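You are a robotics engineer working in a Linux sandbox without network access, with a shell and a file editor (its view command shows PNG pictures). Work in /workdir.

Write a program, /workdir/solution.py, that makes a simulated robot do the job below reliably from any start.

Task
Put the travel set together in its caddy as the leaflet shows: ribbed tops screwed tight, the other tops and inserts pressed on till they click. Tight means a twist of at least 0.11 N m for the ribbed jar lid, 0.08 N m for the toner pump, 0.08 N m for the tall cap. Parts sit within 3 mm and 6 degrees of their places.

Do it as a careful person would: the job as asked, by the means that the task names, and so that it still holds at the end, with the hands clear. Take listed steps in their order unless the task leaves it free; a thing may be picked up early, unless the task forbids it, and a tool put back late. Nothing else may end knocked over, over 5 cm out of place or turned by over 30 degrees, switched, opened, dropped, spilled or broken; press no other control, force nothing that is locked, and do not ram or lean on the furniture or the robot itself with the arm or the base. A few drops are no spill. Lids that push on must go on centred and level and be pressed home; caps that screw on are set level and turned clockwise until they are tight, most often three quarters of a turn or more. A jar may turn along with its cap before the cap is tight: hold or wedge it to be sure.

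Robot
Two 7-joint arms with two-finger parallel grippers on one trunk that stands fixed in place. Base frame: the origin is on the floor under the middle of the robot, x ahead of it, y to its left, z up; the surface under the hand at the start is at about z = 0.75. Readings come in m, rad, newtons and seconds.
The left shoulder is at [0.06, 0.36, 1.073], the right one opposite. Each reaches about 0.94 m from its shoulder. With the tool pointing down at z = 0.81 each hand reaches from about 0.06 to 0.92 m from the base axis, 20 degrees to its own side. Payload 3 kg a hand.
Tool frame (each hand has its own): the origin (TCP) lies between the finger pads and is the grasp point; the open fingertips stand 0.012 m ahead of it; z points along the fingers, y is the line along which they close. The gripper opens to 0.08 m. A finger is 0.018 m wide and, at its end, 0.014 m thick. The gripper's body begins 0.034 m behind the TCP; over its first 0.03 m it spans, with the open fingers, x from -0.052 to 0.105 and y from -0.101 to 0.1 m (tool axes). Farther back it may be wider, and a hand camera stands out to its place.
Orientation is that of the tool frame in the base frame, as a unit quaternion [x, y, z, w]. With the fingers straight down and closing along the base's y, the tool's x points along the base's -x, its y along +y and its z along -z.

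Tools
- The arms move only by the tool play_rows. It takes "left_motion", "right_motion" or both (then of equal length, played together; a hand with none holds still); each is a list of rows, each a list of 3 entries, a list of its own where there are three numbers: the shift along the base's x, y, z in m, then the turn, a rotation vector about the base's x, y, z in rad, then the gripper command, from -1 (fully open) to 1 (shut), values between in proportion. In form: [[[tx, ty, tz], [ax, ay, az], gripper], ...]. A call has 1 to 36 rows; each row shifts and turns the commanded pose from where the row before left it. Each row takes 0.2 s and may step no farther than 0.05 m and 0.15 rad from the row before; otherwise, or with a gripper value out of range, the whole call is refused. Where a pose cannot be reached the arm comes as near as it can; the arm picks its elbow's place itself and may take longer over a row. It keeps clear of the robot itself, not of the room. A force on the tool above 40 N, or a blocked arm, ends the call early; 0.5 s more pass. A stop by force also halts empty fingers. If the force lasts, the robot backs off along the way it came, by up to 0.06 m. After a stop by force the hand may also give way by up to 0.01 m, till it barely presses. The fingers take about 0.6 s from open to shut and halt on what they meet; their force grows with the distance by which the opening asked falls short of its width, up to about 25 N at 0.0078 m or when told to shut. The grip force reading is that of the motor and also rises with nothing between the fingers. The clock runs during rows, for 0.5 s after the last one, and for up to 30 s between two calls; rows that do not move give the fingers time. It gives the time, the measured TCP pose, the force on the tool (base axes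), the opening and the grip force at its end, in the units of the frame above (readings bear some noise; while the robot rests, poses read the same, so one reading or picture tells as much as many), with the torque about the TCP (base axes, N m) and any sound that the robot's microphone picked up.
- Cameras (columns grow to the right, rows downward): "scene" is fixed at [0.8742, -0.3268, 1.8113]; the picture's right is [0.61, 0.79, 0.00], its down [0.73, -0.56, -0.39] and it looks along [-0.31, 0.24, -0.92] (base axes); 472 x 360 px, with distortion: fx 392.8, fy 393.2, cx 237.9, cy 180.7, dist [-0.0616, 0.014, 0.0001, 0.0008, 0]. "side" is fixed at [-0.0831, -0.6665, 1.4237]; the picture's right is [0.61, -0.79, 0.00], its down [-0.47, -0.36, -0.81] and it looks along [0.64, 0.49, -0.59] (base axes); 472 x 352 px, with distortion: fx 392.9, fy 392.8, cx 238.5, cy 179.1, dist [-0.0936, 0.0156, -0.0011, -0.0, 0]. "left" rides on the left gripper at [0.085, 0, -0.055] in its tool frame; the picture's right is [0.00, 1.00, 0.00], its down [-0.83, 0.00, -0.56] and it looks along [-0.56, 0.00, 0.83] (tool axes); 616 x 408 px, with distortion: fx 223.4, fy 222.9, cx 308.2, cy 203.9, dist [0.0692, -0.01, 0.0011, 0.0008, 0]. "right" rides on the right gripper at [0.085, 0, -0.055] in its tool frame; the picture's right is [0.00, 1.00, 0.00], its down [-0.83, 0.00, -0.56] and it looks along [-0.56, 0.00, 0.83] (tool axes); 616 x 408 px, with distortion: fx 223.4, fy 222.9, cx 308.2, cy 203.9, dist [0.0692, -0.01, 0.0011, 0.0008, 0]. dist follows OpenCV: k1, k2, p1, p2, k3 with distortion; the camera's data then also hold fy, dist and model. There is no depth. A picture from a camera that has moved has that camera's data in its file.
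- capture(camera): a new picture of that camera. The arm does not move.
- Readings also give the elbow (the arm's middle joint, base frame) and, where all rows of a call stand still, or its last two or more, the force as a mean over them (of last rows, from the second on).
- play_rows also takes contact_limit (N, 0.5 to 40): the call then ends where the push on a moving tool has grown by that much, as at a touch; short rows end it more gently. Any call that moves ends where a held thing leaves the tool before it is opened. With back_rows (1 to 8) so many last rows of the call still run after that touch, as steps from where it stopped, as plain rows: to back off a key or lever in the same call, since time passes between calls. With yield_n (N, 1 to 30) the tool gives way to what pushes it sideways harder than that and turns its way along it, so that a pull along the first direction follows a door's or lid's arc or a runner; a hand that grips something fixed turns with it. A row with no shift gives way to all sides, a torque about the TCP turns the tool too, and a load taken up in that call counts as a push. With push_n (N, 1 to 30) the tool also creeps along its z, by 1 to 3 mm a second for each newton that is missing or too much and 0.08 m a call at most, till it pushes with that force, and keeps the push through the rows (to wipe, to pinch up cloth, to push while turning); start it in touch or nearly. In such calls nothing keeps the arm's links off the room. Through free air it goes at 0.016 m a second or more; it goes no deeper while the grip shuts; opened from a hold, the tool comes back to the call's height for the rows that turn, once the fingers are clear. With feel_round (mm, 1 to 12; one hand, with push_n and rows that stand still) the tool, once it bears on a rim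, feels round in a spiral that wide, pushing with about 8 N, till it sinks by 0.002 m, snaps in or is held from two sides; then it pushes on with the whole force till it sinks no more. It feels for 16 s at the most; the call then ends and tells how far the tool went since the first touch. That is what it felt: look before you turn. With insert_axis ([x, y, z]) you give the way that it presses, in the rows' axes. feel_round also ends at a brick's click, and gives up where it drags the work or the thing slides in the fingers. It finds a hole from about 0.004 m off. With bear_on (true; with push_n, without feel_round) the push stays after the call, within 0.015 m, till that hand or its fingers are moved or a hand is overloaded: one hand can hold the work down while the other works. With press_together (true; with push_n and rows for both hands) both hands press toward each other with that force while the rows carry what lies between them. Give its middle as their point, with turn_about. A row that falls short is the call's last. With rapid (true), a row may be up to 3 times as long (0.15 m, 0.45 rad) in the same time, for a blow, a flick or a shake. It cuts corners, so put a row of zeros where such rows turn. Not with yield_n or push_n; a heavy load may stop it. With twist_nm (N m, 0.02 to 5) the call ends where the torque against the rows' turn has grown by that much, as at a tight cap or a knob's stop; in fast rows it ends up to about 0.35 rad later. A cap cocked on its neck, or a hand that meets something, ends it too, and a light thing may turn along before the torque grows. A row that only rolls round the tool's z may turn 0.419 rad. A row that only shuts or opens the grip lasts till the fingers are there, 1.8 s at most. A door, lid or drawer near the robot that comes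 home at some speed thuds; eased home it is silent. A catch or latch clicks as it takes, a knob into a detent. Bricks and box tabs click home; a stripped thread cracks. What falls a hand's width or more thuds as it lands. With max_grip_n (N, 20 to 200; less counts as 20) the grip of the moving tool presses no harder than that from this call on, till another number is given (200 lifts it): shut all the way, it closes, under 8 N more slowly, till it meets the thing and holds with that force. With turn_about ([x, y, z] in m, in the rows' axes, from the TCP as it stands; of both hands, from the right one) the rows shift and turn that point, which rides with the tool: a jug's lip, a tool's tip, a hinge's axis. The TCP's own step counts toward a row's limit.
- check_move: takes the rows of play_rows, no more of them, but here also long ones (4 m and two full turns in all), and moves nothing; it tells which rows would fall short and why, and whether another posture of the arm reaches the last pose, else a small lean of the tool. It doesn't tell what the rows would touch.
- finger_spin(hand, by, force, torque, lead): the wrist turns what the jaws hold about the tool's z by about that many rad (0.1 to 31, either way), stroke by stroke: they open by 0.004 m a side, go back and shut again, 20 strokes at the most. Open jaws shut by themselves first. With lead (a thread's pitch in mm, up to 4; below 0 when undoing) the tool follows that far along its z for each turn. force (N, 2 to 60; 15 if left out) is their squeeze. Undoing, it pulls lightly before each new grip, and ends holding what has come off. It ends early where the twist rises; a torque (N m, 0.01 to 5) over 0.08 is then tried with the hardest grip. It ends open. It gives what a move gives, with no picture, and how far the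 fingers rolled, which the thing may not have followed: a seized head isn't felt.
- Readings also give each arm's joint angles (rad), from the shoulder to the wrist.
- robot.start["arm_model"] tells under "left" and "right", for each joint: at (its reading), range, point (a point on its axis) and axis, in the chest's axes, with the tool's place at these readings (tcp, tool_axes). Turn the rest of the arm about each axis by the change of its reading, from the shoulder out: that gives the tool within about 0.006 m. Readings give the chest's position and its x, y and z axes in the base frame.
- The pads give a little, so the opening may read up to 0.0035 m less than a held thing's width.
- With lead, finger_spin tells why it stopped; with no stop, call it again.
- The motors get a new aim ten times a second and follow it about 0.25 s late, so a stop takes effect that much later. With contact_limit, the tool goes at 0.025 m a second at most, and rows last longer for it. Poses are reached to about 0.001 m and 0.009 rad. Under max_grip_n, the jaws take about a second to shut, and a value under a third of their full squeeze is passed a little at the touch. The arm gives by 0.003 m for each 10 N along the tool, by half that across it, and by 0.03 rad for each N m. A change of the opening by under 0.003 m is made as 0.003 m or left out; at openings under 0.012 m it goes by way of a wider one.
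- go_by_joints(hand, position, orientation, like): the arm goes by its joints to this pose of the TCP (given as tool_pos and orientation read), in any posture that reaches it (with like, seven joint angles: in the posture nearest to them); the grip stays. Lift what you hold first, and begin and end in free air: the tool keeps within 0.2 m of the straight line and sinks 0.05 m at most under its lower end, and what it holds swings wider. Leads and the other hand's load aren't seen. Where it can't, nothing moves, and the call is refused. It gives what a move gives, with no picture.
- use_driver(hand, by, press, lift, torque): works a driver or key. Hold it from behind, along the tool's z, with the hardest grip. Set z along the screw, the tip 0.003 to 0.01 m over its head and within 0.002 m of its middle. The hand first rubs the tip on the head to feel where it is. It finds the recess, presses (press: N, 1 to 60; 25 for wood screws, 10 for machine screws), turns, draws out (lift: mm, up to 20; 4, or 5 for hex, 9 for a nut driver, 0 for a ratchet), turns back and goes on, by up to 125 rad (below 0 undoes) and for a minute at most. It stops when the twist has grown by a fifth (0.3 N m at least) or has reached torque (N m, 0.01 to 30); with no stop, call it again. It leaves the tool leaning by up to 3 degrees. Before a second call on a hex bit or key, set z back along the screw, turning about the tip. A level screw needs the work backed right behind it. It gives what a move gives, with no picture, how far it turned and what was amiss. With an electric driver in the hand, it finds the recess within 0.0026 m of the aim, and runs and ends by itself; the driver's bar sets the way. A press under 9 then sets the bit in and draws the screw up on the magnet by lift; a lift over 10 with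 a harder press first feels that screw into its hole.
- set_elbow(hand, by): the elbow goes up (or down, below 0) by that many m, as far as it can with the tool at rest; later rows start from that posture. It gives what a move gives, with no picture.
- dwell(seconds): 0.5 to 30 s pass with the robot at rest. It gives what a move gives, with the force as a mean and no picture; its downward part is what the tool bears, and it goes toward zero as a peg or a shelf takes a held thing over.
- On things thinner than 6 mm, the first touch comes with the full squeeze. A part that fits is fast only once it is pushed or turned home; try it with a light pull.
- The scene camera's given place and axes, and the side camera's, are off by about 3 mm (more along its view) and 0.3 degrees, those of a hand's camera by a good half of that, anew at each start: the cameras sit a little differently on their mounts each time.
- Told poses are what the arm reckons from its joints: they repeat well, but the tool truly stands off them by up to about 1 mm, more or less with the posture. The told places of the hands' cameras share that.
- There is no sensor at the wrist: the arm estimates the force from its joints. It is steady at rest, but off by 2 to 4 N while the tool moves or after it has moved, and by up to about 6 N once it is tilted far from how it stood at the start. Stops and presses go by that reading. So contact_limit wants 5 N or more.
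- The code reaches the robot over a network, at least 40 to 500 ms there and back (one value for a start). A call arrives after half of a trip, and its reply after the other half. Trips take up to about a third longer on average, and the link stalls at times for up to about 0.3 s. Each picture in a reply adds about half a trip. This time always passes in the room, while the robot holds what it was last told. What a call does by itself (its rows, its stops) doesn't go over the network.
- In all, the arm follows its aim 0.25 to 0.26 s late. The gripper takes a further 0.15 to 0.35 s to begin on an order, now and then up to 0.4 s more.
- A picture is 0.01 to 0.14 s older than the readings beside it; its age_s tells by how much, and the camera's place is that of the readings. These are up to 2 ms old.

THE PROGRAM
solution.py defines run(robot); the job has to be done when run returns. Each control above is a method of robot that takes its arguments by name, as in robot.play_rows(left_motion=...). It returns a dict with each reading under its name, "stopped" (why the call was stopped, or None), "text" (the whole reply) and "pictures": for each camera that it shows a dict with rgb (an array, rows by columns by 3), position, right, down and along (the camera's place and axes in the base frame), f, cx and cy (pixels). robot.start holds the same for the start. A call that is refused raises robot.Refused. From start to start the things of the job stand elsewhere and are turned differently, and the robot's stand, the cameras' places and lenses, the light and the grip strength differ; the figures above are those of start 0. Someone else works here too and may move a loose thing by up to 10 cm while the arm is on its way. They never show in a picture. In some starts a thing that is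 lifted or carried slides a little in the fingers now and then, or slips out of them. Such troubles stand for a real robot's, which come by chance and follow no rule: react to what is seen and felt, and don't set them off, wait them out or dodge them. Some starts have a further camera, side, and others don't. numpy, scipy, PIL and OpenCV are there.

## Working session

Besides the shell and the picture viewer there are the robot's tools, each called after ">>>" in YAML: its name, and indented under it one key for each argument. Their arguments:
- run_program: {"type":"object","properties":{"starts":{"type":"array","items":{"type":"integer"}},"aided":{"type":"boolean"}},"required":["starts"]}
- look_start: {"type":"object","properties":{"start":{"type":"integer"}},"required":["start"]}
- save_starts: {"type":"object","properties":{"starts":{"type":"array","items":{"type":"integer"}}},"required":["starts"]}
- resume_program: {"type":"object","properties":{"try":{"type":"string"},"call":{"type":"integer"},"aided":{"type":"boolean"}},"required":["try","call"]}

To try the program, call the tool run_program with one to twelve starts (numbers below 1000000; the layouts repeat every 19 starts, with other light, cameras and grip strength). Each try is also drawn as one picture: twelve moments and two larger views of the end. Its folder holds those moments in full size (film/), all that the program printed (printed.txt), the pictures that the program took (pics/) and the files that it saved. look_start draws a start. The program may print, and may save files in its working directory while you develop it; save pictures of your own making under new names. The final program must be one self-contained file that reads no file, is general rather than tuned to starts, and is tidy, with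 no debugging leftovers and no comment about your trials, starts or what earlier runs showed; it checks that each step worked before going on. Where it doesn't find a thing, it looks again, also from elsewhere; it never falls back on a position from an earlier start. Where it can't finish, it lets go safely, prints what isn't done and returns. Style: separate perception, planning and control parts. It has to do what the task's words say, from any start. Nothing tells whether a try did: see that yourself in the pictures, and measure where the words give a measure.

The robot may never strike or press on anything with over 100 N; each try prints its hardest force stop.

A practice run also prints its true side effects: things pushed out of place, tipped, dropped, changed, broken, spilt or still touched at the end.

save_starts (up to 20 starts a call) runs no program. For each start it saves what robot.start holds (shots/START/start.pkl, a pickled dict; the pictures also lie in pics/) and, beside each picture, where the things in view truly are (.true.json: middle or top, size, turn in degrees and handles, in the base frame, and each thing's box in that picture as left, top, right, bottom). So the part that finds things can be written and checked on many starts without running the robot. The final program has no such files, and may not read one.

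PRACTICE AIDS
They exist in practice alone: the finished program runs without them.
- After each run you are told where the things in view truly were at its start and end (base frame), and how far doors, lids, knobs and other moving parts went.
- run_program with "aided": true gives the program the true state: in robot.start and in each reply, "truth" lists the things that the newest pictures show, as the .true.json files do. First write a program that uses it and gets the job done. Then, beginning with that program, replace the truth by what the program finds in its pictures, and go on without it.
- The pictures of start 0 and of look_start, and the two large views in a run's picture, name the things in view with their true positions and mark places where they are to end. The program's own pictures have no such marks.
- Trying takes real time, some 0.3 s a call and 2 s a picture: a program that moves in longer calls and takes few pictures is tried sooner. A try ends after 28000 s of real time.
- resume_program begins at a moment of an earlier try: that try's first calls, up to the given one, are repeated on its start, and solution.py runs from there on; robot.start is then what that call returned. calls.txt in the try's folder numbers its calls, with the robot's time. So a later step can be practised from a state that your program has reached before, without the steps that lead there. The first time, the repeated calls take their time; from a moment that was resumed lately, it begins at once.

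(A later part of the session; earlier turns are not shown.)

```bash
cd /workdir && cat src/d2_planner.py
```

```text
ROOMY = 15 * MM
FINGER_PLAY = 9 * MM
PAD_MIDDLE = 3 * MM
STEEPEST = 56 * DEG
PARKED = {hand: pose(pointing_down(side * 40 * DEG), [0.42, side * 0.62, 1.1]) for hand, side in zip(HANDS, (1, -1))}


def hull(opening, sweep=0.0, load=None, grip=None):
    """Boxes round a hand with their safety margins, drawn back by the sweep, and round the load that it grips."""
    margins = np.array([1.2, 1.2, 2, 2, 2, 2, 3, 3, 3, 5, 5, 3, 3]) * MM
    boxes = gripper_boxes(opening) + margins[:, None, None] * np.array([-1, 1])[:, None]
    boxes[:, 0, 2] -= sweep
    if load:
        cloud = SHAPES[load].sparse_cloud
        slices = np.array_split(apply(grip.pose, cloud[np.argsort(cloud[:, 2])]), 4)
        boxes = np.vstack([boxes, [(points.min(0), points.max(0)) for points in slices]])
    return boxes


def distance_to_boxes(points, tools, boxes):
    """For each tool pose, how far the points stay from the boxes that ride on it, up to ROOMY."""
    least = np.full(len(tools), ROOMY)
    middles, halves = boxes.mean(1).astype(np.float32), (np.diff(boxes, axis=1)[:, 0] / 2).astype(np.float32)
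    for chunk in (slice(first, first + 24) for first in range(0, len(tools), 24)):
        R, t = tools[chunk, :3, :3], tools[chunk, :3, 3]
        centres, extents = middles @ R.transpose(0, 2, 1) + t[:, None], (halves + ROOMY) @ np.abs(R).transpose(0, 2, 1)
        for middle, half, low, high in zip(middles, halves, (centres - extents).min(0), (centres + extents).max(0)):
            near = points[((points > low) & (points < high)).all(1)]
            if len(near):
                local = R.transpose(0, 2, 1).astype(np.float32) @ (near.T - t[..., None]).astype(np.float32)
                least[chunk] = np.minimum(least[chunk], (np.abs(local - middle[:, None]) - half[:, None]).max(1).min(1))
    return least


def crowding(room):
    """The cost of having only so much room."""
    return np.where(room < 0, np.inf, 3 * (1 - room / ROOMY) ** 2)


def lean_of(tools):
    return np.arccos(np.clip(-tools[..., 2, 2], -1, 1))


def resting(shape, spot, yaw, slant):
    """The pose of a shape that is slanted, then turned about the vertical, and touches the ground over the spot."""
    R = turn(yaw * UP) @ turn([0, slant, 0])
    return pose(R, spot + resting_heights(shape, R[None]) * UP - R @ shape.heart)


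def standoff(name):
    """How far from its grasp a hand is clear of the part."""
    return max(45 * MM, SHAPES[name].height - STEPS[name].hold + 32 * MM)


@dataclass(eq=False)
class Grip:
    """A way to hold a part: its pose in the tool frame, its width between the fingers, and a cost."""

    pose: np.ndarray
    width: float
    cost: float = 0.0

    def displaced(self, error):
        """The grip that comes about if the part is off by a small motion; the jaws undo some of that."""
        return Grip(pose(turn(rotvec_of(error[:3, :3]) * [0, 1, 0]), error[:3, 3] * [1, 0, 1]) @ self.pose, self.width)


def grip_across(lean, height, aside, width, cost):
    """A grip across the part's axis: the pads' middle is at that height, and so far off the axis toward the hand."""
    tool = pose(pointing_down(0, lean), [np.sign(lean) * aside, 0, height])
    return Grip(inverse(backed_off(tool, PAD_MIDDLE)), width, cost + (aside / (7 * MM)) ** 2)


@cache
def standing_grips(name, straight):
    """The ways to hold a standing part: straight along its axis, or also at a slant."""
    step = STEPS[name]
    return [grip_across(lean * DEG, step.hold - PAD_MIDDLE + higher * MM, 0, step.width, 0.2 * higher)
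            for lean in ([0] if straight else [0, -15, 15, -28, 30, 45]) for higher in (0, 2.5)]


@cache
def lying_grips(name):
    """The ways to hold a lying part: across it wherever its wall is even, and from end to end if it is short."""
    shape, best = SHAPES[name], STEPS[name].hold - PAD_MIDDLE
    asides, found = np.array([0, 2.5, 5, 7]) * MM, []
    for height in (best + 4 * MM, best, *np.arange(best - 6 * MM, 4 * MM, -12 * MM)):
        width = shape.width(height, 12 * MM)
        if shape.width(height, 6 * MM) > width - MM:
            cost = np.sqrt(abs(height - best) / (20 * MM)) + (abs(width - STEPS[name].width) > 2 * MM)
            found += [grip_across(way * lean * DEG, height, aside, width, cost) for way in (-1, 1) for aside in asides
                      for lean in (0, 15, 25, 35, 40, 45, 50, 55, 60, 75, 90, 105, 120, 135)]
    if shape.height < 0.07 and name != "lip balm":
        for flip, aside in itertools.product((1, -1), asides):
            tool = pose(turn([0, np.pi / 2, 0]) @ pointing_down(flip * np.pi / 2), [aside, 0, shape.height / 2])
            found.append(Grip(inverse(backed_off(tool, PAD_MIDDLE)), shape.height, 2.5 + (aside / (7 * MM)) ** 2))
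    return found


@dataclass
class Goals:
    """Poses in which a part may be left, with their costs, and the things that the hand may come close to there."""

    kind: str  # "seat", "floor", or for hanging the pump "stand" or "neck"
    poses: np.ndarray
    costs: np.ndarray
    near: tuple = ()


@dataclass
class Transfer:
    """A plan to pick a part up: with which hand, how the part's frame lies in it, and where it is to go."""

    name: str
    hand: str
    tool: np.ndarray
    grip: Grip
    goals: Goals


@dataclass
class Route:
    """Straight moves, then perhaps a swing by the joints into a posture, and straight moves on from there."""

    first: list
    posture: np.ndarray = None
    then: list = ()


class Planner:
    """Chooses grasps, places, viewpoints and routes that keep an arm clear of the scene and of the parked arm."""

    def __init__(self, scene, kinematics):
        self.scene, self.kinematics = scene, kinematics
        self.parked = {hand: arm.balls(arm.relaxed(PARKED[hand])[0])[0] for hand, arm in kinematics.items()}
        self.failed = []

    def room(self, tools, boxes, ignore=()):
        """How far a hand stays from the things of the scene at each pose; below 0 if it touches them or the table."""
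        corners = np.array(list(itertools.product(*np.moveaxis(boxes, (2, 1), (0, 1))))).transpose(2, 0, 1).reshape(-1, 3)
        corners = corners @ tools[:, :3, :3].transpose(0, 2, 1) + tools[:, None, :3, 3]
        above = (corners[..., 2] - floor_under(corners, self.scene.mats, 4 * MM)).min(1)
        room = np.where(above < 0, above, ROOMY)
        room[above >= 0] = distance_to_boxes(self.scene.obstacles(ignore), tools[above >= 0], boxes)
        return room

    def arm_clear(self, hand, postures):
        """Which postures keep the arm off the table, the leaflet and the parked arm."""
        balls, radii = self.kinematics[hand].balls(postures), Kinematics.BALLS
        other = self.parked[HANDS[hand == "left"]]
        gaps = np.linalg.norm(balls[:, :, None] - other, axis=3) - radii[:, None] - radii
        clear = (gaps.min((1, 2)) > 0.01) & (balls[:, :-1, 2] - radii[:-1] > TABLE + 0.03).all(1)
        for shape, T in self.scene.things():
            if shape.reach > 0.04:
                clear &= (shape.distance(apply(inverse(T), balls[:, :-1])) > radii[:-1]).all(1)
        return clear

    def lifted(self, hand, T, height):
        """The pose raised to that height; at the limits of the arm's reach it also moves away from them."""
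        wrist = (backed_off(T, 0.21)[:3, 3] - self.kinematics[hand].points[0]) * [1, 1, 0]
        rise, reach = max(height - T[2, 3], 0), np.linalg.norm(wrist)
        return shifted(T, rise * UP + np.clip(np.clip(reach, 0.35, 0.78) - reach, -rise, rise) * wrist / reach)

    def strain(self, hand, tools):
        """The cost of reaching each pose and of rising from it, and the postures for it."""
        arm = self.kinematics[hand]
        postures, slack = arm.relaxed(tools)
        hovers = [backed_off(T, 0.055) for T in tools]
        for away in (hovers, [raised(T, 0.02) for T in tools], [self.lifted(hand, T, 0.93) for T in hovers]):
            moved, reached = arm.solve(away, postures, False, 10)
            slack = np.minimum(slack, np.where(reached, arm.slack(moved), -1))
        fine = (slack > 0.15) & self.arm_clear(hand, postures)
        return np.where(fine, 8 * np.maximum(0.6 - slack, 0) ** 2, np.inf), postures

    def grasps(self, name, straight):
        """The tool poses that grasp a part where it is, with their grips and costs."""
        shape, T = SHAPES[name], self.scene.poses[name]
        standing = tilt_of(T) < 30 * DEG
        frames = spun(T, 4) if shape.square else spun(T @ pose(turn(heading(T[2, :3]) * UP)), 36 if standing else 48)
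        if name == "roller ball" and straight:
            slants = [turned_about(T, slant * DEG * level(way * DEG), apply(T, shape.heart))
                      for slant in (15, 30) for way in range(0, 360, 45)]
            frames = np.vstack([frames, *(spun(slanted, 24) for slanted in slants)])
        kinds = standing_grips(name, straight) if standing else lying_grips(name)
        tools = np.vstack([frames @ inverse(grip.pose) for grip in kinds])
        kinds = np.repeat(kinds, len(frames))
        keep = (lean_of(tools) < STEEPEST) & (np.abs(tools[:, 2, 1]) < np.sin(24 * DEG))
        tools, kinds = tools[keep], kinds[keep]
        costs = np.array([grip.cost for grip in kinds]) + lean_of(tools) ** 2 + (not straight) * 3 * np.abs(tools[:, 2, 1])
        for failure in self.failed:
            costs += 3 * (np.abs(tools - failure).max((1, 2)) < 0.6) * (np.abs(tools - failure)[:, :3, 3].max(1) < 10 * MM)
        widths = np.round([grip.width for grip in kinds], 3)
        for width in set(widths):
            boxes, alike = hull(min(width + FINGER_PLAY, 0.08), standoff(name)), np.flatnonzero(widths == width)
            costs[alike] += crowding(self.room(tools[alike], boxes, (name,)))
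            alike = alike[np.isfinite(costs[alike])]
            costs[alike[distance_to_boxes(apply(T, shape.sparse_cloud), tools[alike], boxes) < -MM]] = np.inf
        keep = np.isfinite(costs)
        return tools[keep], kinds[keep], costs[keep]

    def socket(self, name, kind):
        """The part's place in the caddy, or where the pump hangs until it is taken anew."""
        poses = spun(self.scene.socket(name, kind), 4 if SHAPES[name].square else 24)
        return Goals(kind, poses, np.zeros(len(poses)), ("pump stand",) if kind == "stand" else ("caddy", *self.scene.stack(name)))

    def onward_cost(self, name, T):
        """The cost of taking a part to its seat if it stood at that pose."""
        grasp = inverse(standing_grips(name, True)[0].pose)
        seats = spun(self.scene.seat(name), 8) @ grasp
        hands = [hand for hand in HANDS if np.isfinite(self.strain(hand, seats)[0]).any()]
        return self.grasp_costs(name, spun(T, 12) @ grasp, hands).min()

    def upright_rests(self, name, shun):
        """Places to stand a part up; it may be let go at a slant from which it settles upright."""
        shape = SHAPES[name]
        foot = shape.solids[0].profile
        tipping = min(np.arctan2(foot[foot[:, 1] == 0, 0].max() + shape.solids[0].core.min(), shape.heart[2]), 35 * DEG)
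        poses, costs = [], []
        for cost, spot in self.scene.free_spots(name, shun):
            cost += min(self.onward_cost(name, pose(None, spot)), 20)
            for yaw, share in itertools.product(range(0, 360, 30), (0, -0.2, 0.2, -0.4, 0.4)):
                poses.append(resting(shape, spot, yaw * DEG, share * tipping))
                costs.append(cost + 3 * abs(share))
        return Goals("floor", np.reshape(poses, (-1, 4, 4)), np.array(costs))

    def lying_rests(self, name, shun):
        """Places to lay a part down from which it can be stood up."""
        shape, spots = SHAPES[name], self.scene.free_spots(name, shun)
        poses = np.reshape([resting(shape, spot, yaw * DEG, -np.pi / 2) for _, spot in spots for yaw in range(0, 360, 20)], (-1, 4, 4))
        grasp = pose(pointing_down(np.pi, -45 * DEG), [8 * MM, 0, STEPS[name].hold])
        costs = np.repeat([cost for cost, _ in spots], 18) + self.grasp_costs(name, poses @ grasp, HANDS)
        return Goals("floor", np.vstack([poses, poses @ pose(turn(np.pi * UP))]), np.tile(costs, 2))

    def grasp_costs(self, name, tools, hands):
        """The costs of grasping the part at these tool poses with the better of the hands."""
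        ignore = (name, "pump stand") if name == "toner pump" else (name,)
        costs = crowding(self.room(tools, hull(STEPS[name].width + FINGER_PLAY, standoff(name)), ignore))
        return costs + np.min([self.strain(hand, tools)[0] for hand in hands] + [np.full(len(tools), np.inf)], axis=0)

    def releases(self, name, grip, goals):
        """The tool poses that leave a part so gripped at one of the goals, and their costs."""
        tools = goals.poses @ inverse(grip.pose)
        keep = (lean_of(tools) < STEEPEST) & np.isfinite(goals.costs)
        keep &= goals.kind == "floor" or abs(grip.width - STEPS[name].width) < 2 * MM
        tools, boxes = tools[keep], hull(grip.width + FINGER_PLAY, standoff(name))
        costs = goals.costs[keep] + lean_of(tools) ** 2 + crowding(self.room(tools, boxes, (name, *goals.near)))
        best = np.argsort(costs)[:min(40, np.isfinite(costs).sum())]
        return tools[best], costs[best]

    def transfer(self, name, goals):
        """The best plan that brings a part from where it is to one of the goals, or None."""
        tools, kinds, costs = self.grasps(name, goals.kind == "seat")
        plans = []
        for grip in dict.fromkeys(kinds[np.argsort(costs)]):
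            picks = np.flatnonzero(kinds == grip)
            if plans and costs[picks].min() > min(cost for cost, _ in plans) - 0.5:
                break
            drops, drop_costs = self.releases(name, grip, goals)
            for hand in HANDS if len(drops) else ():
                (pick_strain, before), (drop_strain, after) = self.strain(hand, tools[picks]), self.strain(hand, drops)
                total = (costs[picks] + pick_strain)[:, None] + drop_costs + drop_strain
                total += 0.3 * np.abs(before[:, None] - after).max(2) + 0.1 * np.abs(before - Kinematics.REST).sum(1)[:, None]
                best = picks[total.min(1).argmin()]
                if np.isfinite(total.min()):
                    plans.append((total.min(), Transfer(name, hand, tools[best], grip, goals)))
        return min(plans, key=lambda plan: plan[0])[1] if plans else None

    def release(self, hand, posture, name, grip, goals):
        """The best tool pose for leaving a held part at one of the goals, or None."""
        tools, costs = self.releases(name, grip, goals)
        if not len(tools):
            return None
        strain, postures = self.strain(hand, tools)
        costs = costs + strain + 0.5 * np.abs(postures - posture).max(1)
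        return tools[costs.argmin()] if np.isfinite(costs.min()) else None

    def rests(self, name, shun=()):
        """The places for putting a part aside, away from the points to shun: upright ones first, then lying ones."""
        if name != "toner pump":
            yield self.upright_rests(name, shun)
        elif name not in self.scene.poses or tilt_of(self.scene.poses[name]) > 30 * DEG:
            if np.isfinite(self.onward_cost(name, self.scene.socket(name, "stand"))):
                yield self.socket(name, "stand")
            elif "toner bottle" in self.scene.placed:
                yield self.socket(name, "neck")
        yield self.lying_rests(name, shun)

    def relocation(self, name, shun=()):
        """A plan that puts a part aside, or None."""
        return next(filter(None, (self.transfer(name, goals) for goals in self.rests(name, shun))), None)

    def own_move(self, name):
        """A plan that takes the part to its seat or else to a better place to start from."""
        plan = self.transfer(name, self.socket(name, "seat")) if tilt_of(self.scene.poses[name]) < 26 * DEG else None
        return plan or self.relocation(name)

    def supposing(self, changes):
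        """A planner for the scene with some things elsewhere, or gone where their pose is None."""
        other = copy.copy(self)
        other.scene = copy.copy(self.scene)
        other.scene.poses = {name: T for name, T in {**self.scene.poses, **changes}.items() if T is not None}
        return other

    def graspable(self, name):
        tools = np.vstack([self.grasps(name, straight)[0] for straight in (True, False)])
        return len(tools) > 0 and any(np.isfinite(self.strain(hand, tools)[0]).any() for hand in HANDS)

    def next_move(self, name):
        """The next plan on the way to seating a part. Parts that block it, or that it would shut in, are moved first."""
        seat, place = self.scene.seat(name), self.scene.poses[name][:3, 3]
        seated = self.supposing({name: seat})
        for other in self.scene.loose_near([seat[:3, 3]], name):
            plan = not seated.graspable(other) and self.relocation(other, [seat[:3, 3]])
            if plan:
                return plan
        plan, blockers = self.own_move(name), self.scene.loose_near([place, seat[:3, 3]], name)
        for count in range(1, len(blockers) + 1):
            if not plan and self.supposing(dict.fromkeys(blockers[:count])).own_move(name):
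                for other in reversed(blockers[:count]):
                    plan = plan or self.relocation(other, [place, seat[:3, 3]])
        return plan

    def opening(self, name, tool, width):
        """A finger opening for going round a part: a generous one, as far as there is room."""
        for play in (2 * FINGER_PLAY, 1.5 * FINGER_PLAY):
            if width + play < 0.08 and self.room(tool[None], hull(width + play, standoff(name)), (name,))[0] > 2 * MM:
                return width + play
        return min(width + FINGER_PLAY, 0.08)

    def still_fits(self, name, tool, opening):
        """Whether a grasp that has been adjusted keeps the hand off the other things."""
        return self.room(tool[None], hull(opening, standoff(name)), (name,))[0] > -MM

    def lift(self, name, T):
        """How far a part at that pose has to rise to be clear of the things round it."""
        points, shape = apply(inverse(T), self.scene.obstacles((name,))), SHAPES[name]
        points = points[np.linalg.norm(points - shape.middle, axis=1) < shape.reach + 0.1]
        rises = np.arange(0.02, 0.1, 0.01)
        return next((rise for rise in rises if shape.distance(points - rise * T[2, :3]).min(initial=1) > 6 * MM), 0.1)

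    def viewpoint(self, hand, posture, eye, target):
        """A tool pose that has the camera at about that place, with the target well in view, or None."""
        axes = np.array([pointing_down(yaw * DEG, lean * DEG) for yaw in range(0, 360, 20) for lean in range(0, 41, 10)])
        sight = unit(target - eye) @ (axes @ CAMERA_MOUNT[:3, :3])
        costs = 2 * (sight[:, 0] / 0.55) ** 4 + 2 * ((sight[:, 1] + 0.12) / 0.25) ** 4
        for height in (0, 0.04, 0.08):
            tools = np.array([pose(R, eye + height * UP - R @ CAMERA_MOUNT[:3, 3]) for R in axes[costs < 4]])
            if len(tools):
                strain, postures = self.strain(hand, tools)
                total = costs[costs < 4] + strain + np.abs(postures - posture).max(1)
                total[self.room(tools, hull(0.08)) < ROOMY] = np.inf
                if np.isfinite(total.min()):
                    return tools[total.argmin()]
        return None

    def second_view(self, hand, tool, target, boxes):
        """A tool pose near the given one from which the camera sees the target from another side."""
        eye = apply(tool, CAMERA_MOUNT[:3, 3])
        toward = (target - eye) * [1, 1, 0]
        nearer = toward * max(0.0, 1 - 0.025 / max(np.linalg.norm(toward), MM))
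        aside = 0.07 * unit(tool[:3, 1] * [1, 1, 0])
        shifts = [nearer, aside, -aside] if np.linalg.norm(nearer) > 0.045 and lean_of(tool) < 25 * DEG else [aside, -aside]
        tools = np.array([shifted(tool, shift + height * UP) for height in (0.015, 0.045) for shift in shifts])
        fine = np.isfinite(self.strain(hand, tools)[0]) & (self.room(tools, boxes) > 8 * MM)
        return tools[fine.argmax()] if fine.any() else raised(tool, 0.06)

    def turning_range(self, hand, posture, tool, name):
        """How far a hand round a seated part can turn about the vertical, clockwise and the other way."""
        arm, boxes = self.kinematics[hand], hull(STEPS[name].width + FINGER_PLAY)
        ranges, sense = [], np.sign(arm.forward(posture)[1][0, 6, 2])
        for way in (-1, 1):
            angles = np.arange(0, max(way * sense * (limit[6] - posture[6]) for limit in (arm.low, arm.high)) - 0.3, 5 * DEG)
            tools = np.reshape([turned_about(tool, way * angle * UP, tool[:3, 3]) for angle in angles], (-1, 4, 4))
            blocked = np.flatnonzero(self.room(tools, boxes, (name, "caddy", *self.scene.stack(name))) < MM)
            ranges.append(max(0, (blocked[0] if len(blocked) else len(angles)) - 1) * 5 * DEG)
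        return ranges

    def route(self, hand, posture, start, goal, boxes):
        """A way to the goal that rises no higher than it must and ends in a good posture, or None."""
        arm = self.kinematics[hand]
        (wanted,), (slack,) = arm.relaxed(goal)
        direct = None
        for height in np.arange(max(start[2, 3], goal[2, 3]), 1.2, 0.015):
            corners = [start, self.lifted(hand, start, height), self.lifted(hand, goal, height), goal]
            if self.room(waypoints(corners[1:3], 0.015, 0.12), boxes).min() > 0.8 * ROOMY:
                postures = arm.follow(posture, corners)
                if postures is not None and self.arm_clear(hand, postures).all():
                    direct = Route(corners[1:])
                    if np.abs(postures[-1] - wanted).max() < 0.6 and arm.slack(postures[-1]) > min(0.3, slack - 0.1):
                        return direct
                break
        return (slack > 0 and self.swing_route(hand, posture, start, wanted, goal, boxes)) or direct

    def swing_route(self, hand, posture, start, wanted, goal, boxes):
        """A route that goes by the joints, high above the things, or None."""
        arm = self.kinematics[hand]
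        for height in np.arange(0.94, 1.15, 0.05):
            leaving, landing = self.lifted(hand, start, height), self.lifted(hand, goal, height)
            up, down = arm.follow(posture, [start, leaving]), arm.follow(wanted, [goal, landing])
            if up is None or down is None:
                continue
            postures = np.linspace(up[-1], down[-1], 30)
            tools = np.array([raised(T, -0.02) for T in arm.tools(postures)])
            if self.room(tools, boxes).min() >= ROOMY and self.arm_clear(hand, postures).all():
                return Route([leaving], down[-1], [landing, goal])
        return None
```

```bash
cd /workdir && cat src/e1_arm.py z_dev.py logv.py
```

```text
# ======================================================================================================================
# Control
# ======================================================================================================================

ROWS_PER_CALL = 36
GIVE = 0.4 * MM  # how far the arm gives for each newton along the tool
TOUCH = 7


class Setback(Exception):
    """A step did not go as planned, so the next one has to be planned anew."""


class Slip(Setback):
    """A held part has left the fingers."""


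class Arm:
    """One arm with its gripper and its camera. Every move is reckoned from the measured pose of the tool."""

    def __init__(self, robot, hand):
        self.robot, self.hand = robot, hand
        self.mount, self.gain, self.offsets = CAMERA_MOUNT, np.ones(3, np.float32), []
        self.load = self.grip = None
        self.opening, self.clicked, self.parked = 0.08, False, False
        self.read(robot.start)

    @property
    def boxes(self):
        return hull(self.width, 0, self.load, self.grip)

    def read(self, reply):
        self.tool = pose(Rotation.from_quat(reply[f"{self.hand}_orientation"]).as_matrix(), reply[f"{self.hand}_tool_pos"])
        self.posture = np.array(reply[f"{self.hand}_joint angles"])
        self.force = np.array(reply[f"{self.hand}_wrist_force"])
        self.width, self.stopped = reply[f"{self.hand}_width"], reply.get("stopped")
        self.clicked |= "snap" in str(reply.get("heard"))
        if self.load and self.width < self.grip.width - 6 * MM:
            raise Slip(f"the {self.load} slipped out of the {self.hand} hand")

    def look(self):
        """A picture from the hand's camera, whose told place is brought in line with the tool's readings."""
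        picture = self.robot.capture(camera=self.hand)["pictures"][self.hand]
        view = View(picture, self.hand, self.width, self.mount, self.load and (SHAPES[self.load], self.grip.pose))
        self.offsets.append(self.tool[:3, 3] - view.tool[:3, 3])
        view.tool, view.gain = shifted(view.tool, np.mean(self.offsets, 0)), self.gain
        return view

    def calibrate(self, views):
        """Learns the camera's place and colours from pictures of the mats taken with the fingers wide open."""
        mount, support = find_mount(views)
        self.mount, self.gain = mount if support > 0.3 else self.mount, colour_gain(views)
        for view in views:
            view.recalibrate(self.mount, self.gain)

    def play(self, poses, **options):
        """Plays a row from each pose to the next, and tells whether the arm got through without a stop."""
        rows = [[(B[:3, 3] - A[:3, 3]).tolist(), rotvec_of(B[:3, :3] @ A[:3, :3].T).tolist(), 1 - self.opening / 0.04]
                for A, B in itertools.pairwise(poses)]
        self.stopped = None
        while rows and not self.stopped:
            call, rows = rows[:ROWS_PER_CALL], rows[ROWS_PER_CALL:]
            self.read(self.robot.play_rows(**{f"{self.hand}_motion": call}, **options))
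        return not self.stopped

    def move(self, *corners, step=0.04, **options):
        """Moves straight from corner to corner, with a pause at each so as not to cut it."""
        legs = [waypoints(ends, step, 0.14) for ends in itertools.pairwise([self.tool, *corners]) if differ(*ends)]
        return self.play([T for leg in legs for T in leg], **options)

    def settle(self, goal):
        """Takes out what a move through free air has left over."""
        for _ in range(2):
            if np.linalg.norm(goal[:3, 3] - self.tool[:3, 3]) > 0.5 * MM or turn_between(goal, self.tool) > 0.4 * DEG:
                self.move(goal)

    def swing(self, goal, posture):
        """Goes to a pose by the joints, and tells whether the robot agreed to."""
        try:
            self.read(self.robot.go_by_joints(hand=self.hand, position=goal[:3, 3].tolist(), like=posture.tolist(),
                                              orientation=Rotation.from_matrix(goal[:3, :3]).as_quat().tolist()))
        except self.robot.Refused:
            return False
        return True

    def set_opening(self, opening):
        self.opening = opening
        self.play([self.tool] * 3)

    def hold(self, name, grip):
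        """Shuts the fingers on a part, and tells whether they met something of its width."""
        self.set_opening(0.0)
        if abs(self.width - grip.width + 0.5 * MM) < 3 * MM:
            self.load, self.grip = name, grip
        return self.load is not None

    def let_go(self):
        self.load = None
        self.set_opening(min(self.grip.width + FINGER_PLAY, 0.08))

    def ease(self):
        """Takes the push off that a contact has left."""
        if self.force[2] > 4:
            self.move(raised(self.tool, GIVE * self.force[2]))

    def press(self, force, gap=0.0):
        """Presses straight down with about that force on something that is a gap away."""
        self.move(raised(self.tool, -gap - 1.3 * GIVE * force), step=MM, contact_limit=force)
        self.ease()

    def twist(self, angle, axis, step, **options):
        """Turns the tool about the vertical through a point, and tells by how much it did."""
        start = self.tool
        angles = np.linspace(0, angle, int(np.ceil(abs(angle) / step)) + 1)
        self.play([turned_about(start, part * UP, axis) for part in angles], **options)
        return angle / 2 + wrapped(heading(self.tool[:3, 1]) - heading(start[:3, 1]) - angle / 2)


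# ---- development only ----
import pickle, time, traceback
LOG, PICS, STATE = [], [0], {}
def _plain(x):
    if isinstance(x, View): return ('view', x.index, x.hand, x.opening, x.tool, x.mount, x.gain, x.load and (x.load_name, x.load[1]))
    if isinstance(x, Shape): return 'shape'
    if isinstance(x, (list, tuple)): return type(x)(_plain(v) for v in x)
    if isinstance(x, (Arm,)): return x.hand
    if isinstance(x, Transfer): return ('plan', x.name, x.hand, x.tool, x.grip.pose, x.grip.width, x.goals.kind)
    if isinstance(x, Goals): return x.kind
    if isinstance(x, Exception): return str(x)
    return x
def _wrap(cls, name, scene=True):
    f = getattr(cls, name)
    def g(self, *a, **k):
        S = self.scene; e = dict(op=name, t=STATE.get('t'), call=STATE.get('n'), args=_plain(a), before=dict(S.poses), placed=list(S.placed), truth=STATE.get('truth')); LOG.append(e); c = time.process_time()
        try:
            r = f(self, *a, **k); e['result'] = _plain(r); return r
        except Exception as x:
            e['error'] = repr(x); raise
        finally:
            e['after'] = dict(S.poses); e['cpu'] = time.process_time() - c; e['t1'] = STATE.get('t')
    setattr(cls, name, g)
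for _n in [n for n in vars(Observer) if not n.startswith('_') and n not in ('evidence', 'CLOSE', 'follow') and callable(getattr(Observer, n))]: _wrap(Observer, _n)
for _n in ('pick', 'insert', 'set_down', 'click_on', 'screw_on', 'square_up', 'check_seated', 'search', 'find_socket', 'place', 'survey'):
    if hasattr(Assembler, _n): _wrap(Assembler, _n)
_wrap(Planner, 'next_move')
_look = Arm.look
def look(self):
    v = _look(self); v.index = STATE['n']; v.load_name = self.load; return v
Arm.look = look
class Recorder:
    def __init__(s, robot): s.r = robot; s.start = robot.start; s.Refused = robot.Refused; STATE['n'] = 0
    def __getattr__(s, name):
        def f(**k):
            e = dict(op='call', name=name, k=k); LOG.append(e)
            try: o = getattr(s.r, name)(**k)
            except s.Refused as x:
                e['refused'] = str(x); raise
            STATE['n'] += 1; STATE['t'] = o.get('time_s', STATE.get('t')); e['call'] = STATE['n']
            if o.get('truth'): STATE['truth'] = o['truth']
            e['reply'] = {a: b for a, b in o.items() if a not in ('pictures', 'arm_model')}
            return o
        return f
_run, _init = run, Assembler.__init__
def init(self, robot): _init(self, robot); STATE['job'] = self
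Assembler.__init__ = init
def run(robot):
    try: _run(Recorder(robot))
    except Exception: traceback.print_exc()
    S = STATE['job'].scene; print('t=%.0f calls=%d cpu=%.0f' % (STATE['t'], STATE['n'], time.process_time()))
    pickle.dump(dict(log=LOG, table=S.table, bare=S.bare), open('log.pkl', 'wb'))
from lib import *
use('a_','b1','b2','b3','b4','b5','c1','c2','c3','c4','c5','c6','d1','d2')
def rundir(r):
    if '_' in str(r):
        a,b=str(r).split('_'); return f'/workdir/runs/{int(a):03d}_start{b}'
    return glob.glob(f'/workdir/runs/{int(r):03d}_start*')[0]
class Run:
    def __init__(s,r):
        s.dir=rundir(r); s.D=pickle.load(open(s.dir+'/log.pkl','rb')); s.log=s.D['log']
        fs=sorted((f for f in glob.glob(s.dir+'/pics/*.png') if int(f.split('/')[-1].split('_')[0])>0),key=lambda f:int(f.split('/')[-1].split('_')[0])); cs=[e['call'] for e in s.log if e['op']=='call' and e['name']=='capture']
        s.files=dict(zip(cs,fs[-len(cs):]))
    def view(s,v):
        _,i,h,op,tool,mount,gain,load=v; f=s.files[i]
        w=View(loadpic(f),h,op,mount,load and (SHAPES[load[0]],load[1])); w.tool=tool; w.gain=gain; w.index=i; return w
    def scene(s,e):
        S=Scene(); S.poses=dict(e['before']); S.placed=list(e['placed']); S.table=s.D['table']; S.bare=s.D['bare']; return S
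    def ops(s,*names): return [e for e in s.log if e['op'] in names]
def tru(e,n):
    for t in e.get('truth') or []:
        if TRUE_NAME.get(t['name'],t['name'])==n: return t
def err(e,n,T):
    t=tru(e,n)
    if T is None: return 'none'
    c=apply(T,SHAPES[n].middle)
    return ('e=%s tilt %.0f/%d'%(((c-t['centre'])*1000).round(1),tilt_of(T)/DEG,t['tilt'])) if t else 'p=%s tilt %.0f'%((c*1000).round(),tilt_of(T)/DEG)
def tool_of(o,h): return pose(Rotation.from_quat(o[h+'_orientation']).as_matrix(),o[h+'_tool_pos'])
def callstr(e):
    k=e['k']; o=e.get('reply')
    if o is None: return 'REFUSED %s %s'%(e['name'],e.get('refused'))
    if e['name']=='capture': return '%d capture'%e['call']
    h=k.get('hand') or ('left' if 'left_motion' in k else 'right'); T=tool_of(o,h); r=k.get(h+'_motion',[])
    return '%d t%.0f %s %s n%d d=%s %s-> %s yaw %.0f lean %.1f F=%s Mz %.2f w%.1f g%.0f %s %s'%(e['call'],o['time_s'],e['name'][:4],h[0],len(r),(np.sum([x[0] for x in r],0)*1000).round(1) if r else '',' '.join('%s=%s'%(a[:5],b) for a,b in k.items() if a in('contact_limit','push_n','twist_nm')),(T[:3,3]*1000).round(1),heading(-T[:3,0])/DEG,lean_of(T)/DEG,np.round(o[h+'_wrist_force']).astype(int),o[h+'_torque'][2],o[h+'_width']*1000,o[h+'_grasp_force'],(o['stopped'] or '')[:40],o.get('heard',''))
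def line(e):
    op,a=e['op'],e.get('args'); r=e.get('result'); x=' ERR '+e['error'][:90] if 'error' in e else ''
    if op=='call': return '      '+callstr(e)
    head='%s t%.0f %s'%(e['call'],e['t'] or 0,op)
    if op=='confirm': n=a[0]; return '%s %s %s: %s -> %s'%(head,n,r,err(e,n,e['before'].get(n)),err(e,n,e['after'].get(n)))
    if op=='next_move': return '%s %s -> %s cpu %.0f'%(head,a[0],r and '%s %s lean %.0f w%.0f %s'%(r[1],r[2],lean_of(r[3])/DEG,r[5]*1000,r[6]),e['cpu'])
    if op=='grip_seen': return '%s %s d=%s rot %.1f'%(head,a[0],((r-a[1])[:3,3]*1000).round(1),turn_between(r,a[1])/DEG)
    if op=='follow_socket':
        ch={n:((e['after'][n]-T)[:3,3]*1000).round(1) for n,T in e['before'].items() if n in('caddy','pump stand',carriers(a[0])[-1]) and n in e['after'] and differ(T,e['after'][n])}
        return '%s %s %s %s'%(head,a[0],r,' '.join('%s %s %s'%(n,d,err(e,n,e['after'][n])[:24] if tru(e,n) else '') for n,d in ch.items()))
    if op=='seen_seated': return '%s %s %s'%(head,a[0],err(e,a[0],r))
    if op=='find_parts': return '%s %s'%(head,' | '.join('%s %s'%(n,err(e,n,e['after'].get(n))) for n in a[0] if len(a[0])<5 or n not in e['after'] or (tru(e,n) and np.abs(apply(e['after'][n],SHAPES[n].middle)-tru(e,n)['centre']).max()>0.003)))
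    if op=='check_neighbours':
        gone=set(e['before'])-set(e['after']); return '%s %s'%(head,gone) if gone else None
    if op in('pick','find_socket','place') and not x: return None
    return '%s %s %s%s (%.0fs)'%(head,[b for b in a if isinstance(b,str)],r if isinstance(r,(bool,np.bool_)) else '',x,(e['t1'] or 0)-(e['t'] or 0))
if __name__=='__main__':
    R=Run(sys.argv[1]); lo,hi=(map(int,sys.argv[2:4]) if len(sys.argv)>3 else (0,1e9)); calls=len(sys.argv)>4
    for e in R.log:
        if lo<=(e.get('call') or lo)<=hi and (e['op']!='call' or calls or ('refused' in e and len(sys.argv)<4)):
            l=line(e)
            if l: print(l)
```

```bash
cd /workdir && cat src/e2_assembler.py
```

```text
OVERVIEWS = {"right": [(0.34, -0.32), (0.5, -0.25)], "left": [(0.34, 0.24), (0.5, 0.15)]}
ROUND_A_MAT = [(-0.1, 0.13), (0.07, 0.1), (0.07, -0.1), (-0.1, -0.1), (-0.06, -0.26)]
ROUND_A_SPOT = [(-0.09, 0.08), (0.05, 0.0), (-0.09, -0.08)]
RIGHT_MAT_PARTS = {"roller ball", "talc shaker", "brush handle", "tall cap", "sifter", "brush head", "talc cap", "wide cover"}
ATTEMPTS = 12


class Assembler:
    """Does the job part by part, with one arm at work and the other parked."""

    def __init__(self, robot):
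        chest = pose(np.array(robot.start["chest axes"]).T, robot.start["chest position"])
        self.arms = {hand: Arm(robot, hand) for hand in HANDS}
        self.scene = Scene()
        self.observer = Observer(self.scene)
        self.planner = Planner(self.scene, {hand: Kinematics(robot.start["arm_model"][hand], chest) for hand in HANDS})

    # Getting about

    def go(self, arm, goal):
        """Takes a hand to a pose, over the things on the table."""
        route = self.planner.route(arm.hand, arm.posture, arm.tool, goal, arm.boxes)
        if route is None:
            raise Setback(f"there is no way for the {arm.hand} hand")
        arm.parked = False
        if arm.move(*route.first) and route.posture is not None:
            self.swing(arm, route.posture, route.then[0])
            arm.move(*route.then)
        if arm.stopped or np.linalg.norm(arm.tool[:3, 3] - goal[:3, 3]) > 10 * MM:
            raise Setback(f"the {arm.hand} hand did not get through")

    def swing(self, arm, posture, goal, splits=2):
        """Goes by the joints, in several parts if the robot finds no way for the whole."""
        if arm.swing(goal, posture):
            return
        if not splits:
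            raise Setback(f"the {arm.hand} arm cannot change its posture")
        halfway = (arm.posture + posture) / 2
        self.swing(arm, halfway, self.planner.kinematics[arm.hand].tools(halfway)[0], splits - 1)
        self.swing(arm, posture, goal, splits - 1)

    def park(self, arm):
        if not arm.parked:
            self.go(arm, PARKED[arm.hand])
            arm.parked = True

    def use(self, hand):
        """The arm of that hand, once the other one is out of its way."""
        self.park(self.arms[HANDS[hand == "left"]])
        return self.arms[hand]

    # Looking

    def look_from(self, arm, goal):
        self.go(arm, goal)
        return arm.look()

    def look_around(self, arm, centre, places):
        """Pictures from above the places, which are given from a centre, outward being the hand's own side."""
        views, centre = [], np.array([*centre[:2], TABLE])
        for ahead, outward in places:
            offset = np.array([ahead, outward if arm.hand == "left" else -outward, 0])
            goal = self.planner.viewpoint(arm.hand, arm.posture, centre + offset + 0.24 * UP, centre + offset * [0, 0.7, 0])
            if goal is not None:
                views.append(self.look_from(arm, goal))
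        return views

    def inspect(self, arm, hover, target, opening):
        """Two pictures of a target from different sides, the last from the hover pose and with that opening."""
        boxes = np.vstack([arm.boxes, hull(opening)])
        first = self.look_from(arm, self.planner.second_view(arm.hand, hover, target, boxes))
        arm.opening = opening
        views = [first, self.look_from(arm, hover)]
        self.observer.check_neighbours(views)
        return views

    def overview(self):
        """Finds the fixtures roughly, from high above, and returns each hand's pictures."""
        views = {hand: [] for hand in HANDS}
        for attempt in range(2):
            for hand, places in OVERVIEWS.items():
                arm, axes = self.use(hand), pointing_down(0, 10 * DEG)
                views[hand].append(self.look_from(arm, pose(axes, np.array([*places[attempt], 1.17]) - axes @ CAMERA_MOUNT[:3, 3])))
                arm.calibrate(views[hand])
            if self.observer.find_fixtures(views["left"] + views["right"]):
                return views
        raise Setback("the caddy, the mats or the leaflet are not to be seen")

    def survey(self):
        """Finds everything on the table. Each part is looked for round its usual mat first."""
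        views = self.overview()
        for hand in HANDS:
            views[hand] += self.look_around(self.use(hand), self.scene.poses[f"{hand} mat"][:3, 3], ROUND_A_MAT)
            self.arms[hand].calibrate(views[hand])
        self.observer.find_fixtures(views["left"] + views["right"])
        for hand, mat in zip(HANDS, self.scene.mats):
            names = [name for name in STEPS if (name in RIGHT_MAT_PARTS) == (hand == "right")]
            self.observer.find_parts(names, views[hand], mat[:3, 3], 0.25)

    def search(self, name):
        """Looks for a missing part: first where it was last seen, then over both mats."""
        place = self.scene.missing[name]
        near, far = sorted(HANDS, key=lambda hand: np.linalg.norm((self.planner.kinematics[hand].points[0] - place)[:2] / 0.5) - 1)
        rounds = [(near, place, ROUND_A_SPOT, 0.2), *((hand, self.scene.poses[f"{hand} mat"][:3, 3], ROUND_A_MAT, 0.35) for hand in (near, far))]
        for hand, centre, places, reach in rounds:
            views = self.look_around(self.use(hand), centre, places)
            if views:
                self.observer.check_neighbours(views)
                self.observer.find_parts(list(self.scene.missing), views, centre, reach)
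            if name in self.scene.poses:
                return
        del self.scene.missing[name]

    # Picking and placing

    def pick(self, plan):
        """Takes a part up as planned, if a close look shows it where it was thought to be."""
        arm, name, shape = self.use(plan.hand), plan.name, SHAPES[plan.name]
        expected, opening = self.scene.poses[name], self.planner.opening(name, plan.tool, plan.grip.width)
        views = self.inspect(arm, backed_off(plan.tool, standoff(name)), apply(expected, shape.heart), opening)
        if not self.observer.confirm(name, views) or self.scene.missing:
            raise Setback(f"the {', '.join(self.scene.missing)} has been moved")
        motion = self.scene.poses[name] @ inverse(expected)
        tool = motion @ plan.tool
        if apart(shape, self.scene.poses[name], expected) > 12 * MM or not self.planner.still_fits(name, tool, opening):
            raise Setback(f"the {name} is not quite where it seemed to be")
        arm.move(backed_off(tool, standoff(name)), tool, contact_limit=TOUCH + 1)
        if not arm.stopped:
            arm.settle(tool)
        grip = plan.grip.displaced(inverse(arm.tool) @ tool)
        if np.linalg.norm(arm.tool[:3, 3] - tool[:3, 3]) > 3 * MM or not arm.hold(name, grip):
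            self.planner.failed.append(tool)
            arm.set_opening(opening)
            arm.move(backed_off(tool, standoff(name)))
            raise Setback(f"the fingers did not get hold of the {name}")
        lift = self.planner.lift(name, self.scene.poses[name])
        del self.scene.poses[name]
        arm.move(raised(arm.tool, lift), step=0.015)
        return arm

    def release_pose(self, arm, goals):
        tool = self.planner.release(arm.hand, arm.posture, arm.load, arm.grip, goals)
        if tool is None:
            raise Setback(f"the {arm.load} cannot be brought to its place as it is held")
        return tool

    def check_grip(self, arm, views):
        arm.grip = Grip(self.observer.grip_seen(arm.load, arm.grip.pose, views), arm.grip.width)

    def leave(self, arm, name, T):
        """Lets go of a part, which then has that pose, and draws the hand back."""
        arm.ease()
        arm.let_go()
        self.scene.put(name, T)
        arm.move(backed_off(arm.tool, standoff(name)), step=0.025)

    def set_down(self, arm, goals):
        """Stands or lays the held part on the table."""
        name, tool = arm.load, self.release_pose(arm, goals)
        T = tool @ arm.grip.pose
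        self.check_grip(arm, [self.look_from(arm, raised(tool, 0.03))])
        tool = shifted(tool, T[:3, 3] - (tool @ arm.grip.pose)[:3, 3])
        arm.move(raised(tool, 8 * MM), contact_limit=TOUCH)
        if not arm.stopped:
            arm.move(raised(tool, -MM), step=1.5 * MM, contact_limit=TOUCH)
        if tilt_of(T) < 30 * DEG:
            T = upright(T)
            T[2, 3] = floor_under(T[:3, 3], self.scene.mats)
        self.leave(arm, name, T)

    def find_socket(self, arm, kind):
        """Hovers over the socket of the held part, measures both, and returns the tool pose that seats the part."""
        name, shape = arm.load, SHAPES[arm.load]
        for _ in range(3):
            tool, depth = self.release_pose(arm, self.planner.socket(name, kind)), self.scene.depth(name, kind)
            expected = tool @ arm.grip.pose
            views = self.inspect(arm, raised(tool, depth + 0.02), expected[:3, 3] + depth * UP, 0.0)
            self.check_grip(arm, views)
            if self.observer.follow_socket(name, kind, views):
                return aligned(shape, self.scene.socket(name, kind), expected) @ inverse(arm.grip.pose)
            views = self.look_around(arm, expected[:3, 3], ROUND_A_SPOT)
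            if views and kind != "stand":
                self.observer.find_caddy(views)
        raise Setback(f"the place for the {name} is not to be seen")

    def insert(self, arm, kind):
        """Lowers the held part into its socket until it rests there, on its catch or on its thread."""
        name, step = arm.load, STEPS[arm.load]
        travel = step.travel if kind == "seat" else 0.0
        for _ in range(3):
            tool, depth = self.find_socket(arm, kind), self.scene.depth(name, kind)
            arm.move(raised(tool, depth + 0.02), raised(tool, depth + 5 * MM), step=0.015)
            arm.settle(raised(tool, depth + 5 * MM))
            arm.clicked = False
            arm.move(raised(tool, travel - (MM if step.fit == "loose" else 3 * MM)), step=1.5 * MM, contact_limit=TOUCH)
            short = arm.tool[2, 3] - tool[2, 3] - travel
            if arm.clicked or short < max(2 * MM, 0.35 * depth * (step.fit == "loose")):
                return
            arm.move(raised(arm.tool, depth + 0.015 - short), step=0.015)
        raise Setback(f"the {name} does not go in")

    # Making fast

    def click_on(self, arm, name):
        """Presses a part home, first in the grip and then with the shut fingertips, and tells whether it clicked."""
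        for force in (12, 19):
            if not arm.clicked:
                arm.press(force, MM)
        seat = self.scene.seat(name)
        self.leave(arm, name, seat)
        if not arm.clicked:
            arm.set_opening(0.0)
            tips = apply(seat, [0, 0, SHAPES[name].height + STEPS[name].travel]) + 12 * MM * UP
            arm.move(pose(pointing_down(heading(-arm.tool[:3, 0])), tips + 6 * MM * UP), step=0.02)
            for force, gap in ((25, 8 * MM), (34, 3 * MM)):
                if not arm.clicked:
                    arm.press(force, gap)
            arm.move(raised(arm.tool, 0.035))

    def regrip(self, arm, name, height, back):
        """Opens the fingers round a seated cap, turns them back and grips it again at that height."""
        arm.ease()
        axis = (arm.tool @ arm.grip.pose)[:3, 3]
        arm.let_go()
        turned = arm.twist(back, axis, 0.14)
        grip = standing_grips(name, True)[0]
        arm.settle(pose(pointing_down(heading(-arm.tool[:3, 0])), [*axis[:2], height + STEPS[name].hold]))
        if not arm.hold(name, grip):
            raise Setback(f"the fingers lost the {name}")
        return turned

    def screw_on(self, arm, name):
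        """Turns a cap clockwise, stroke by stroke, while pushing it down, until it stops twice running.

        The push keeps the caddy from turning along, and a round bottle until its thread is at its end."""
        step, seat = STEPS[name], self.scene.seat(name)
        thread, firm = 2 * np.pi * step.turns, 10 if SHAPES[step.onto].square else 15
        ahead, behind = self.planner.turning_range(arm.hand, arm.posture, arm.tool, name)
        turned, stops = 0.0, 0
        while stops < 2 and turned < thread + 80 * DEG:
            running = thread - 40 * DEG - turned
            if ahead < 15 * DEG:
                back = min(behind, max(running, 0) + 130 * DEG)
                back = self.regrip(arm, name, seat[2, 3] + step.travel * max(1 - turned / thread, 0), back)
                ahead, behind = ahead + back, behind - back
            axis = (arm.tool @ arm.grip.pose)[:3, 3]
            if running > 10 * DEG and not stops:
                done = -arm.twist(-min(ahead, running), axis, 0.14, push_n=5, twist_nm=0.2)
            else:
                done = -arm.twist(-min(ahead, 60 * DEG), axis, 0.07, push_n=firm, twist_nm=0.2)
            stops = (stops * (done < 25 * DEG) + 1) if arm.stopped else 0
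            turned, ahead, behind = turned + done, ahead - done, behind + done
        self.leave(arm, name, seat)

    def square_up(self, arm, name):
        """Turns a square bottle back to the middle of its well's play, by its cap."""
        bottle = STEPS[name].onto
        askew = wrapped(heading(self.scene.poses[bottle][:3, 0]) - heading(self.scene.poses["caddy"][:3, 0]), np.pi / 2)
        if abs(askew) < 2 * DEG:
            return False
        seat = self.scene.seat(name)
        tool = pose(pointing_down(heading(-arm.tool[:3, 0])), apply(seat, [0, 0, STEPS[name].hold]))
        arm.move(backed_off(tool, standoff(name)), tool, contact_limit=TOUCH + 1)
        if arm.hold(name, standing_grips(name, True)[0]):
            arm.twist(-askew, seat[:3, 3], 0.03)
        self.leave(arm, name, seat)
        return True

    def check_seated(self, arm, name):
        """Looks whether a part sits on its seat. If it does not, it counts as loose again."""
        shape, hover = SHAPES[name], arm.tool
        views = [arm.look()]
        for _ in range(2):
            self.observer.follow_socket(name, "seat", views)
            T, seat = self.observer.seen_seated(name, views), self.scene.seat(name)
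            if T is not None and apart(shape, T, seat) < 2.5 * MM:
                self.scene.put(name, T if STEPS[name].onto == "caddy" else seat)
                return True
            views.append(self.look_from(arm, self.planner.second_view(arm.hand, hover, seat[:3, 3], arm.boxes)))
            self.go(arm, hover)
        if T is None:
            self.scene.lose(name, seat[:3, 3])
        else:
            self.scene.put(name, T)
        return False

    # The job

    def carry_out(self, plan):
        """Moves one part as planned."""
        name, kind, step = plan.name, plan.goals.kind, STEPS[plan.name]
        arm = self.pick(plan)
        if kind == "floor":
            return self.set_down(arm, plan.goals)
        self.insert(arm, kind)
        if kind != "seat" or step.fit == "loose":
            self.leave(arm, name, self.scene.socket(name, kind))
        elif step.fit == "click":
            self.click_on(arm, name)
        else:
            self.screw_on(arm, name)
        if kind == "seat" and (step.fit == "click" and arm.clicked or self.check_seated(arm, name)):
            self.scene.placed.append(name)
            for _ in range(3 * (step.fit == "screw" and SHAPES[step.onto].square)):
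                if not self.square_up(arm, name):
                    break
                self.observer.follow_socket(name, "seat", [arm.look()])

    def recover(self, setback):
        """Frees the hands after a setback."""
        for arm in self.arms.values():
            if arm.load and isinstance(setback, Slip):
                self.scene.lose(arm.load, arm.tool[:3, 3])
                arm.let_go()
            elif arm.load:
                self.put_aside(arm)

    def put_aside(self, arm):
        name = arm.load
        for goals in self.planner.rests(name):
            if goals.kind == "floor" and self.planner.release(arm.hand, arm.posture, name, arm.grip, goals) is not None:
                return self.set_down(arm, goals)
            if goals.kind == "stand":
                self.insert(arm, "stand")
                return self.leave(arm, name, self.scene.socket(name, "stand"))

    def place(self, name):
        """Works on a part until it is in place, or there is nothing left to try."""
        setback = None
        for _ in range(ATTEMPTS):
            try:
                self.recover(setback)
                setback = None
                if name in self.scene.placed:
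                    return
                while self.scene.missing:
                    self.search(next(iter(self.scene.missing)))
                plan = name in self.scene.poses and self.planner.next_move(name)
                if not plan:
                    return
                self.carry_out(plan)
            except Setback as trouble:
                print(f"Setback: {trouble}.")
                setback = trouble

    def work(self):
        self.survey()
        for name, step in STEPS.items():
            if step.onto == "caddy" or step.onto in self.scene.placed:
                self.place(name)


def run(robot):
    assembler = Assembler(robot)
    try:
        assembler.work()
        for arm in assembler.arms.values():
            assembler.park(arm)
    except Setback as setback:
        print(f"Stopped: {setback}.")
    left_over = [name for name in STEPS if name not in assembler.scene.placed]
    print(f"Not done: {', '.join(left_over)}." if left_over else "The travel set is complete.")
```

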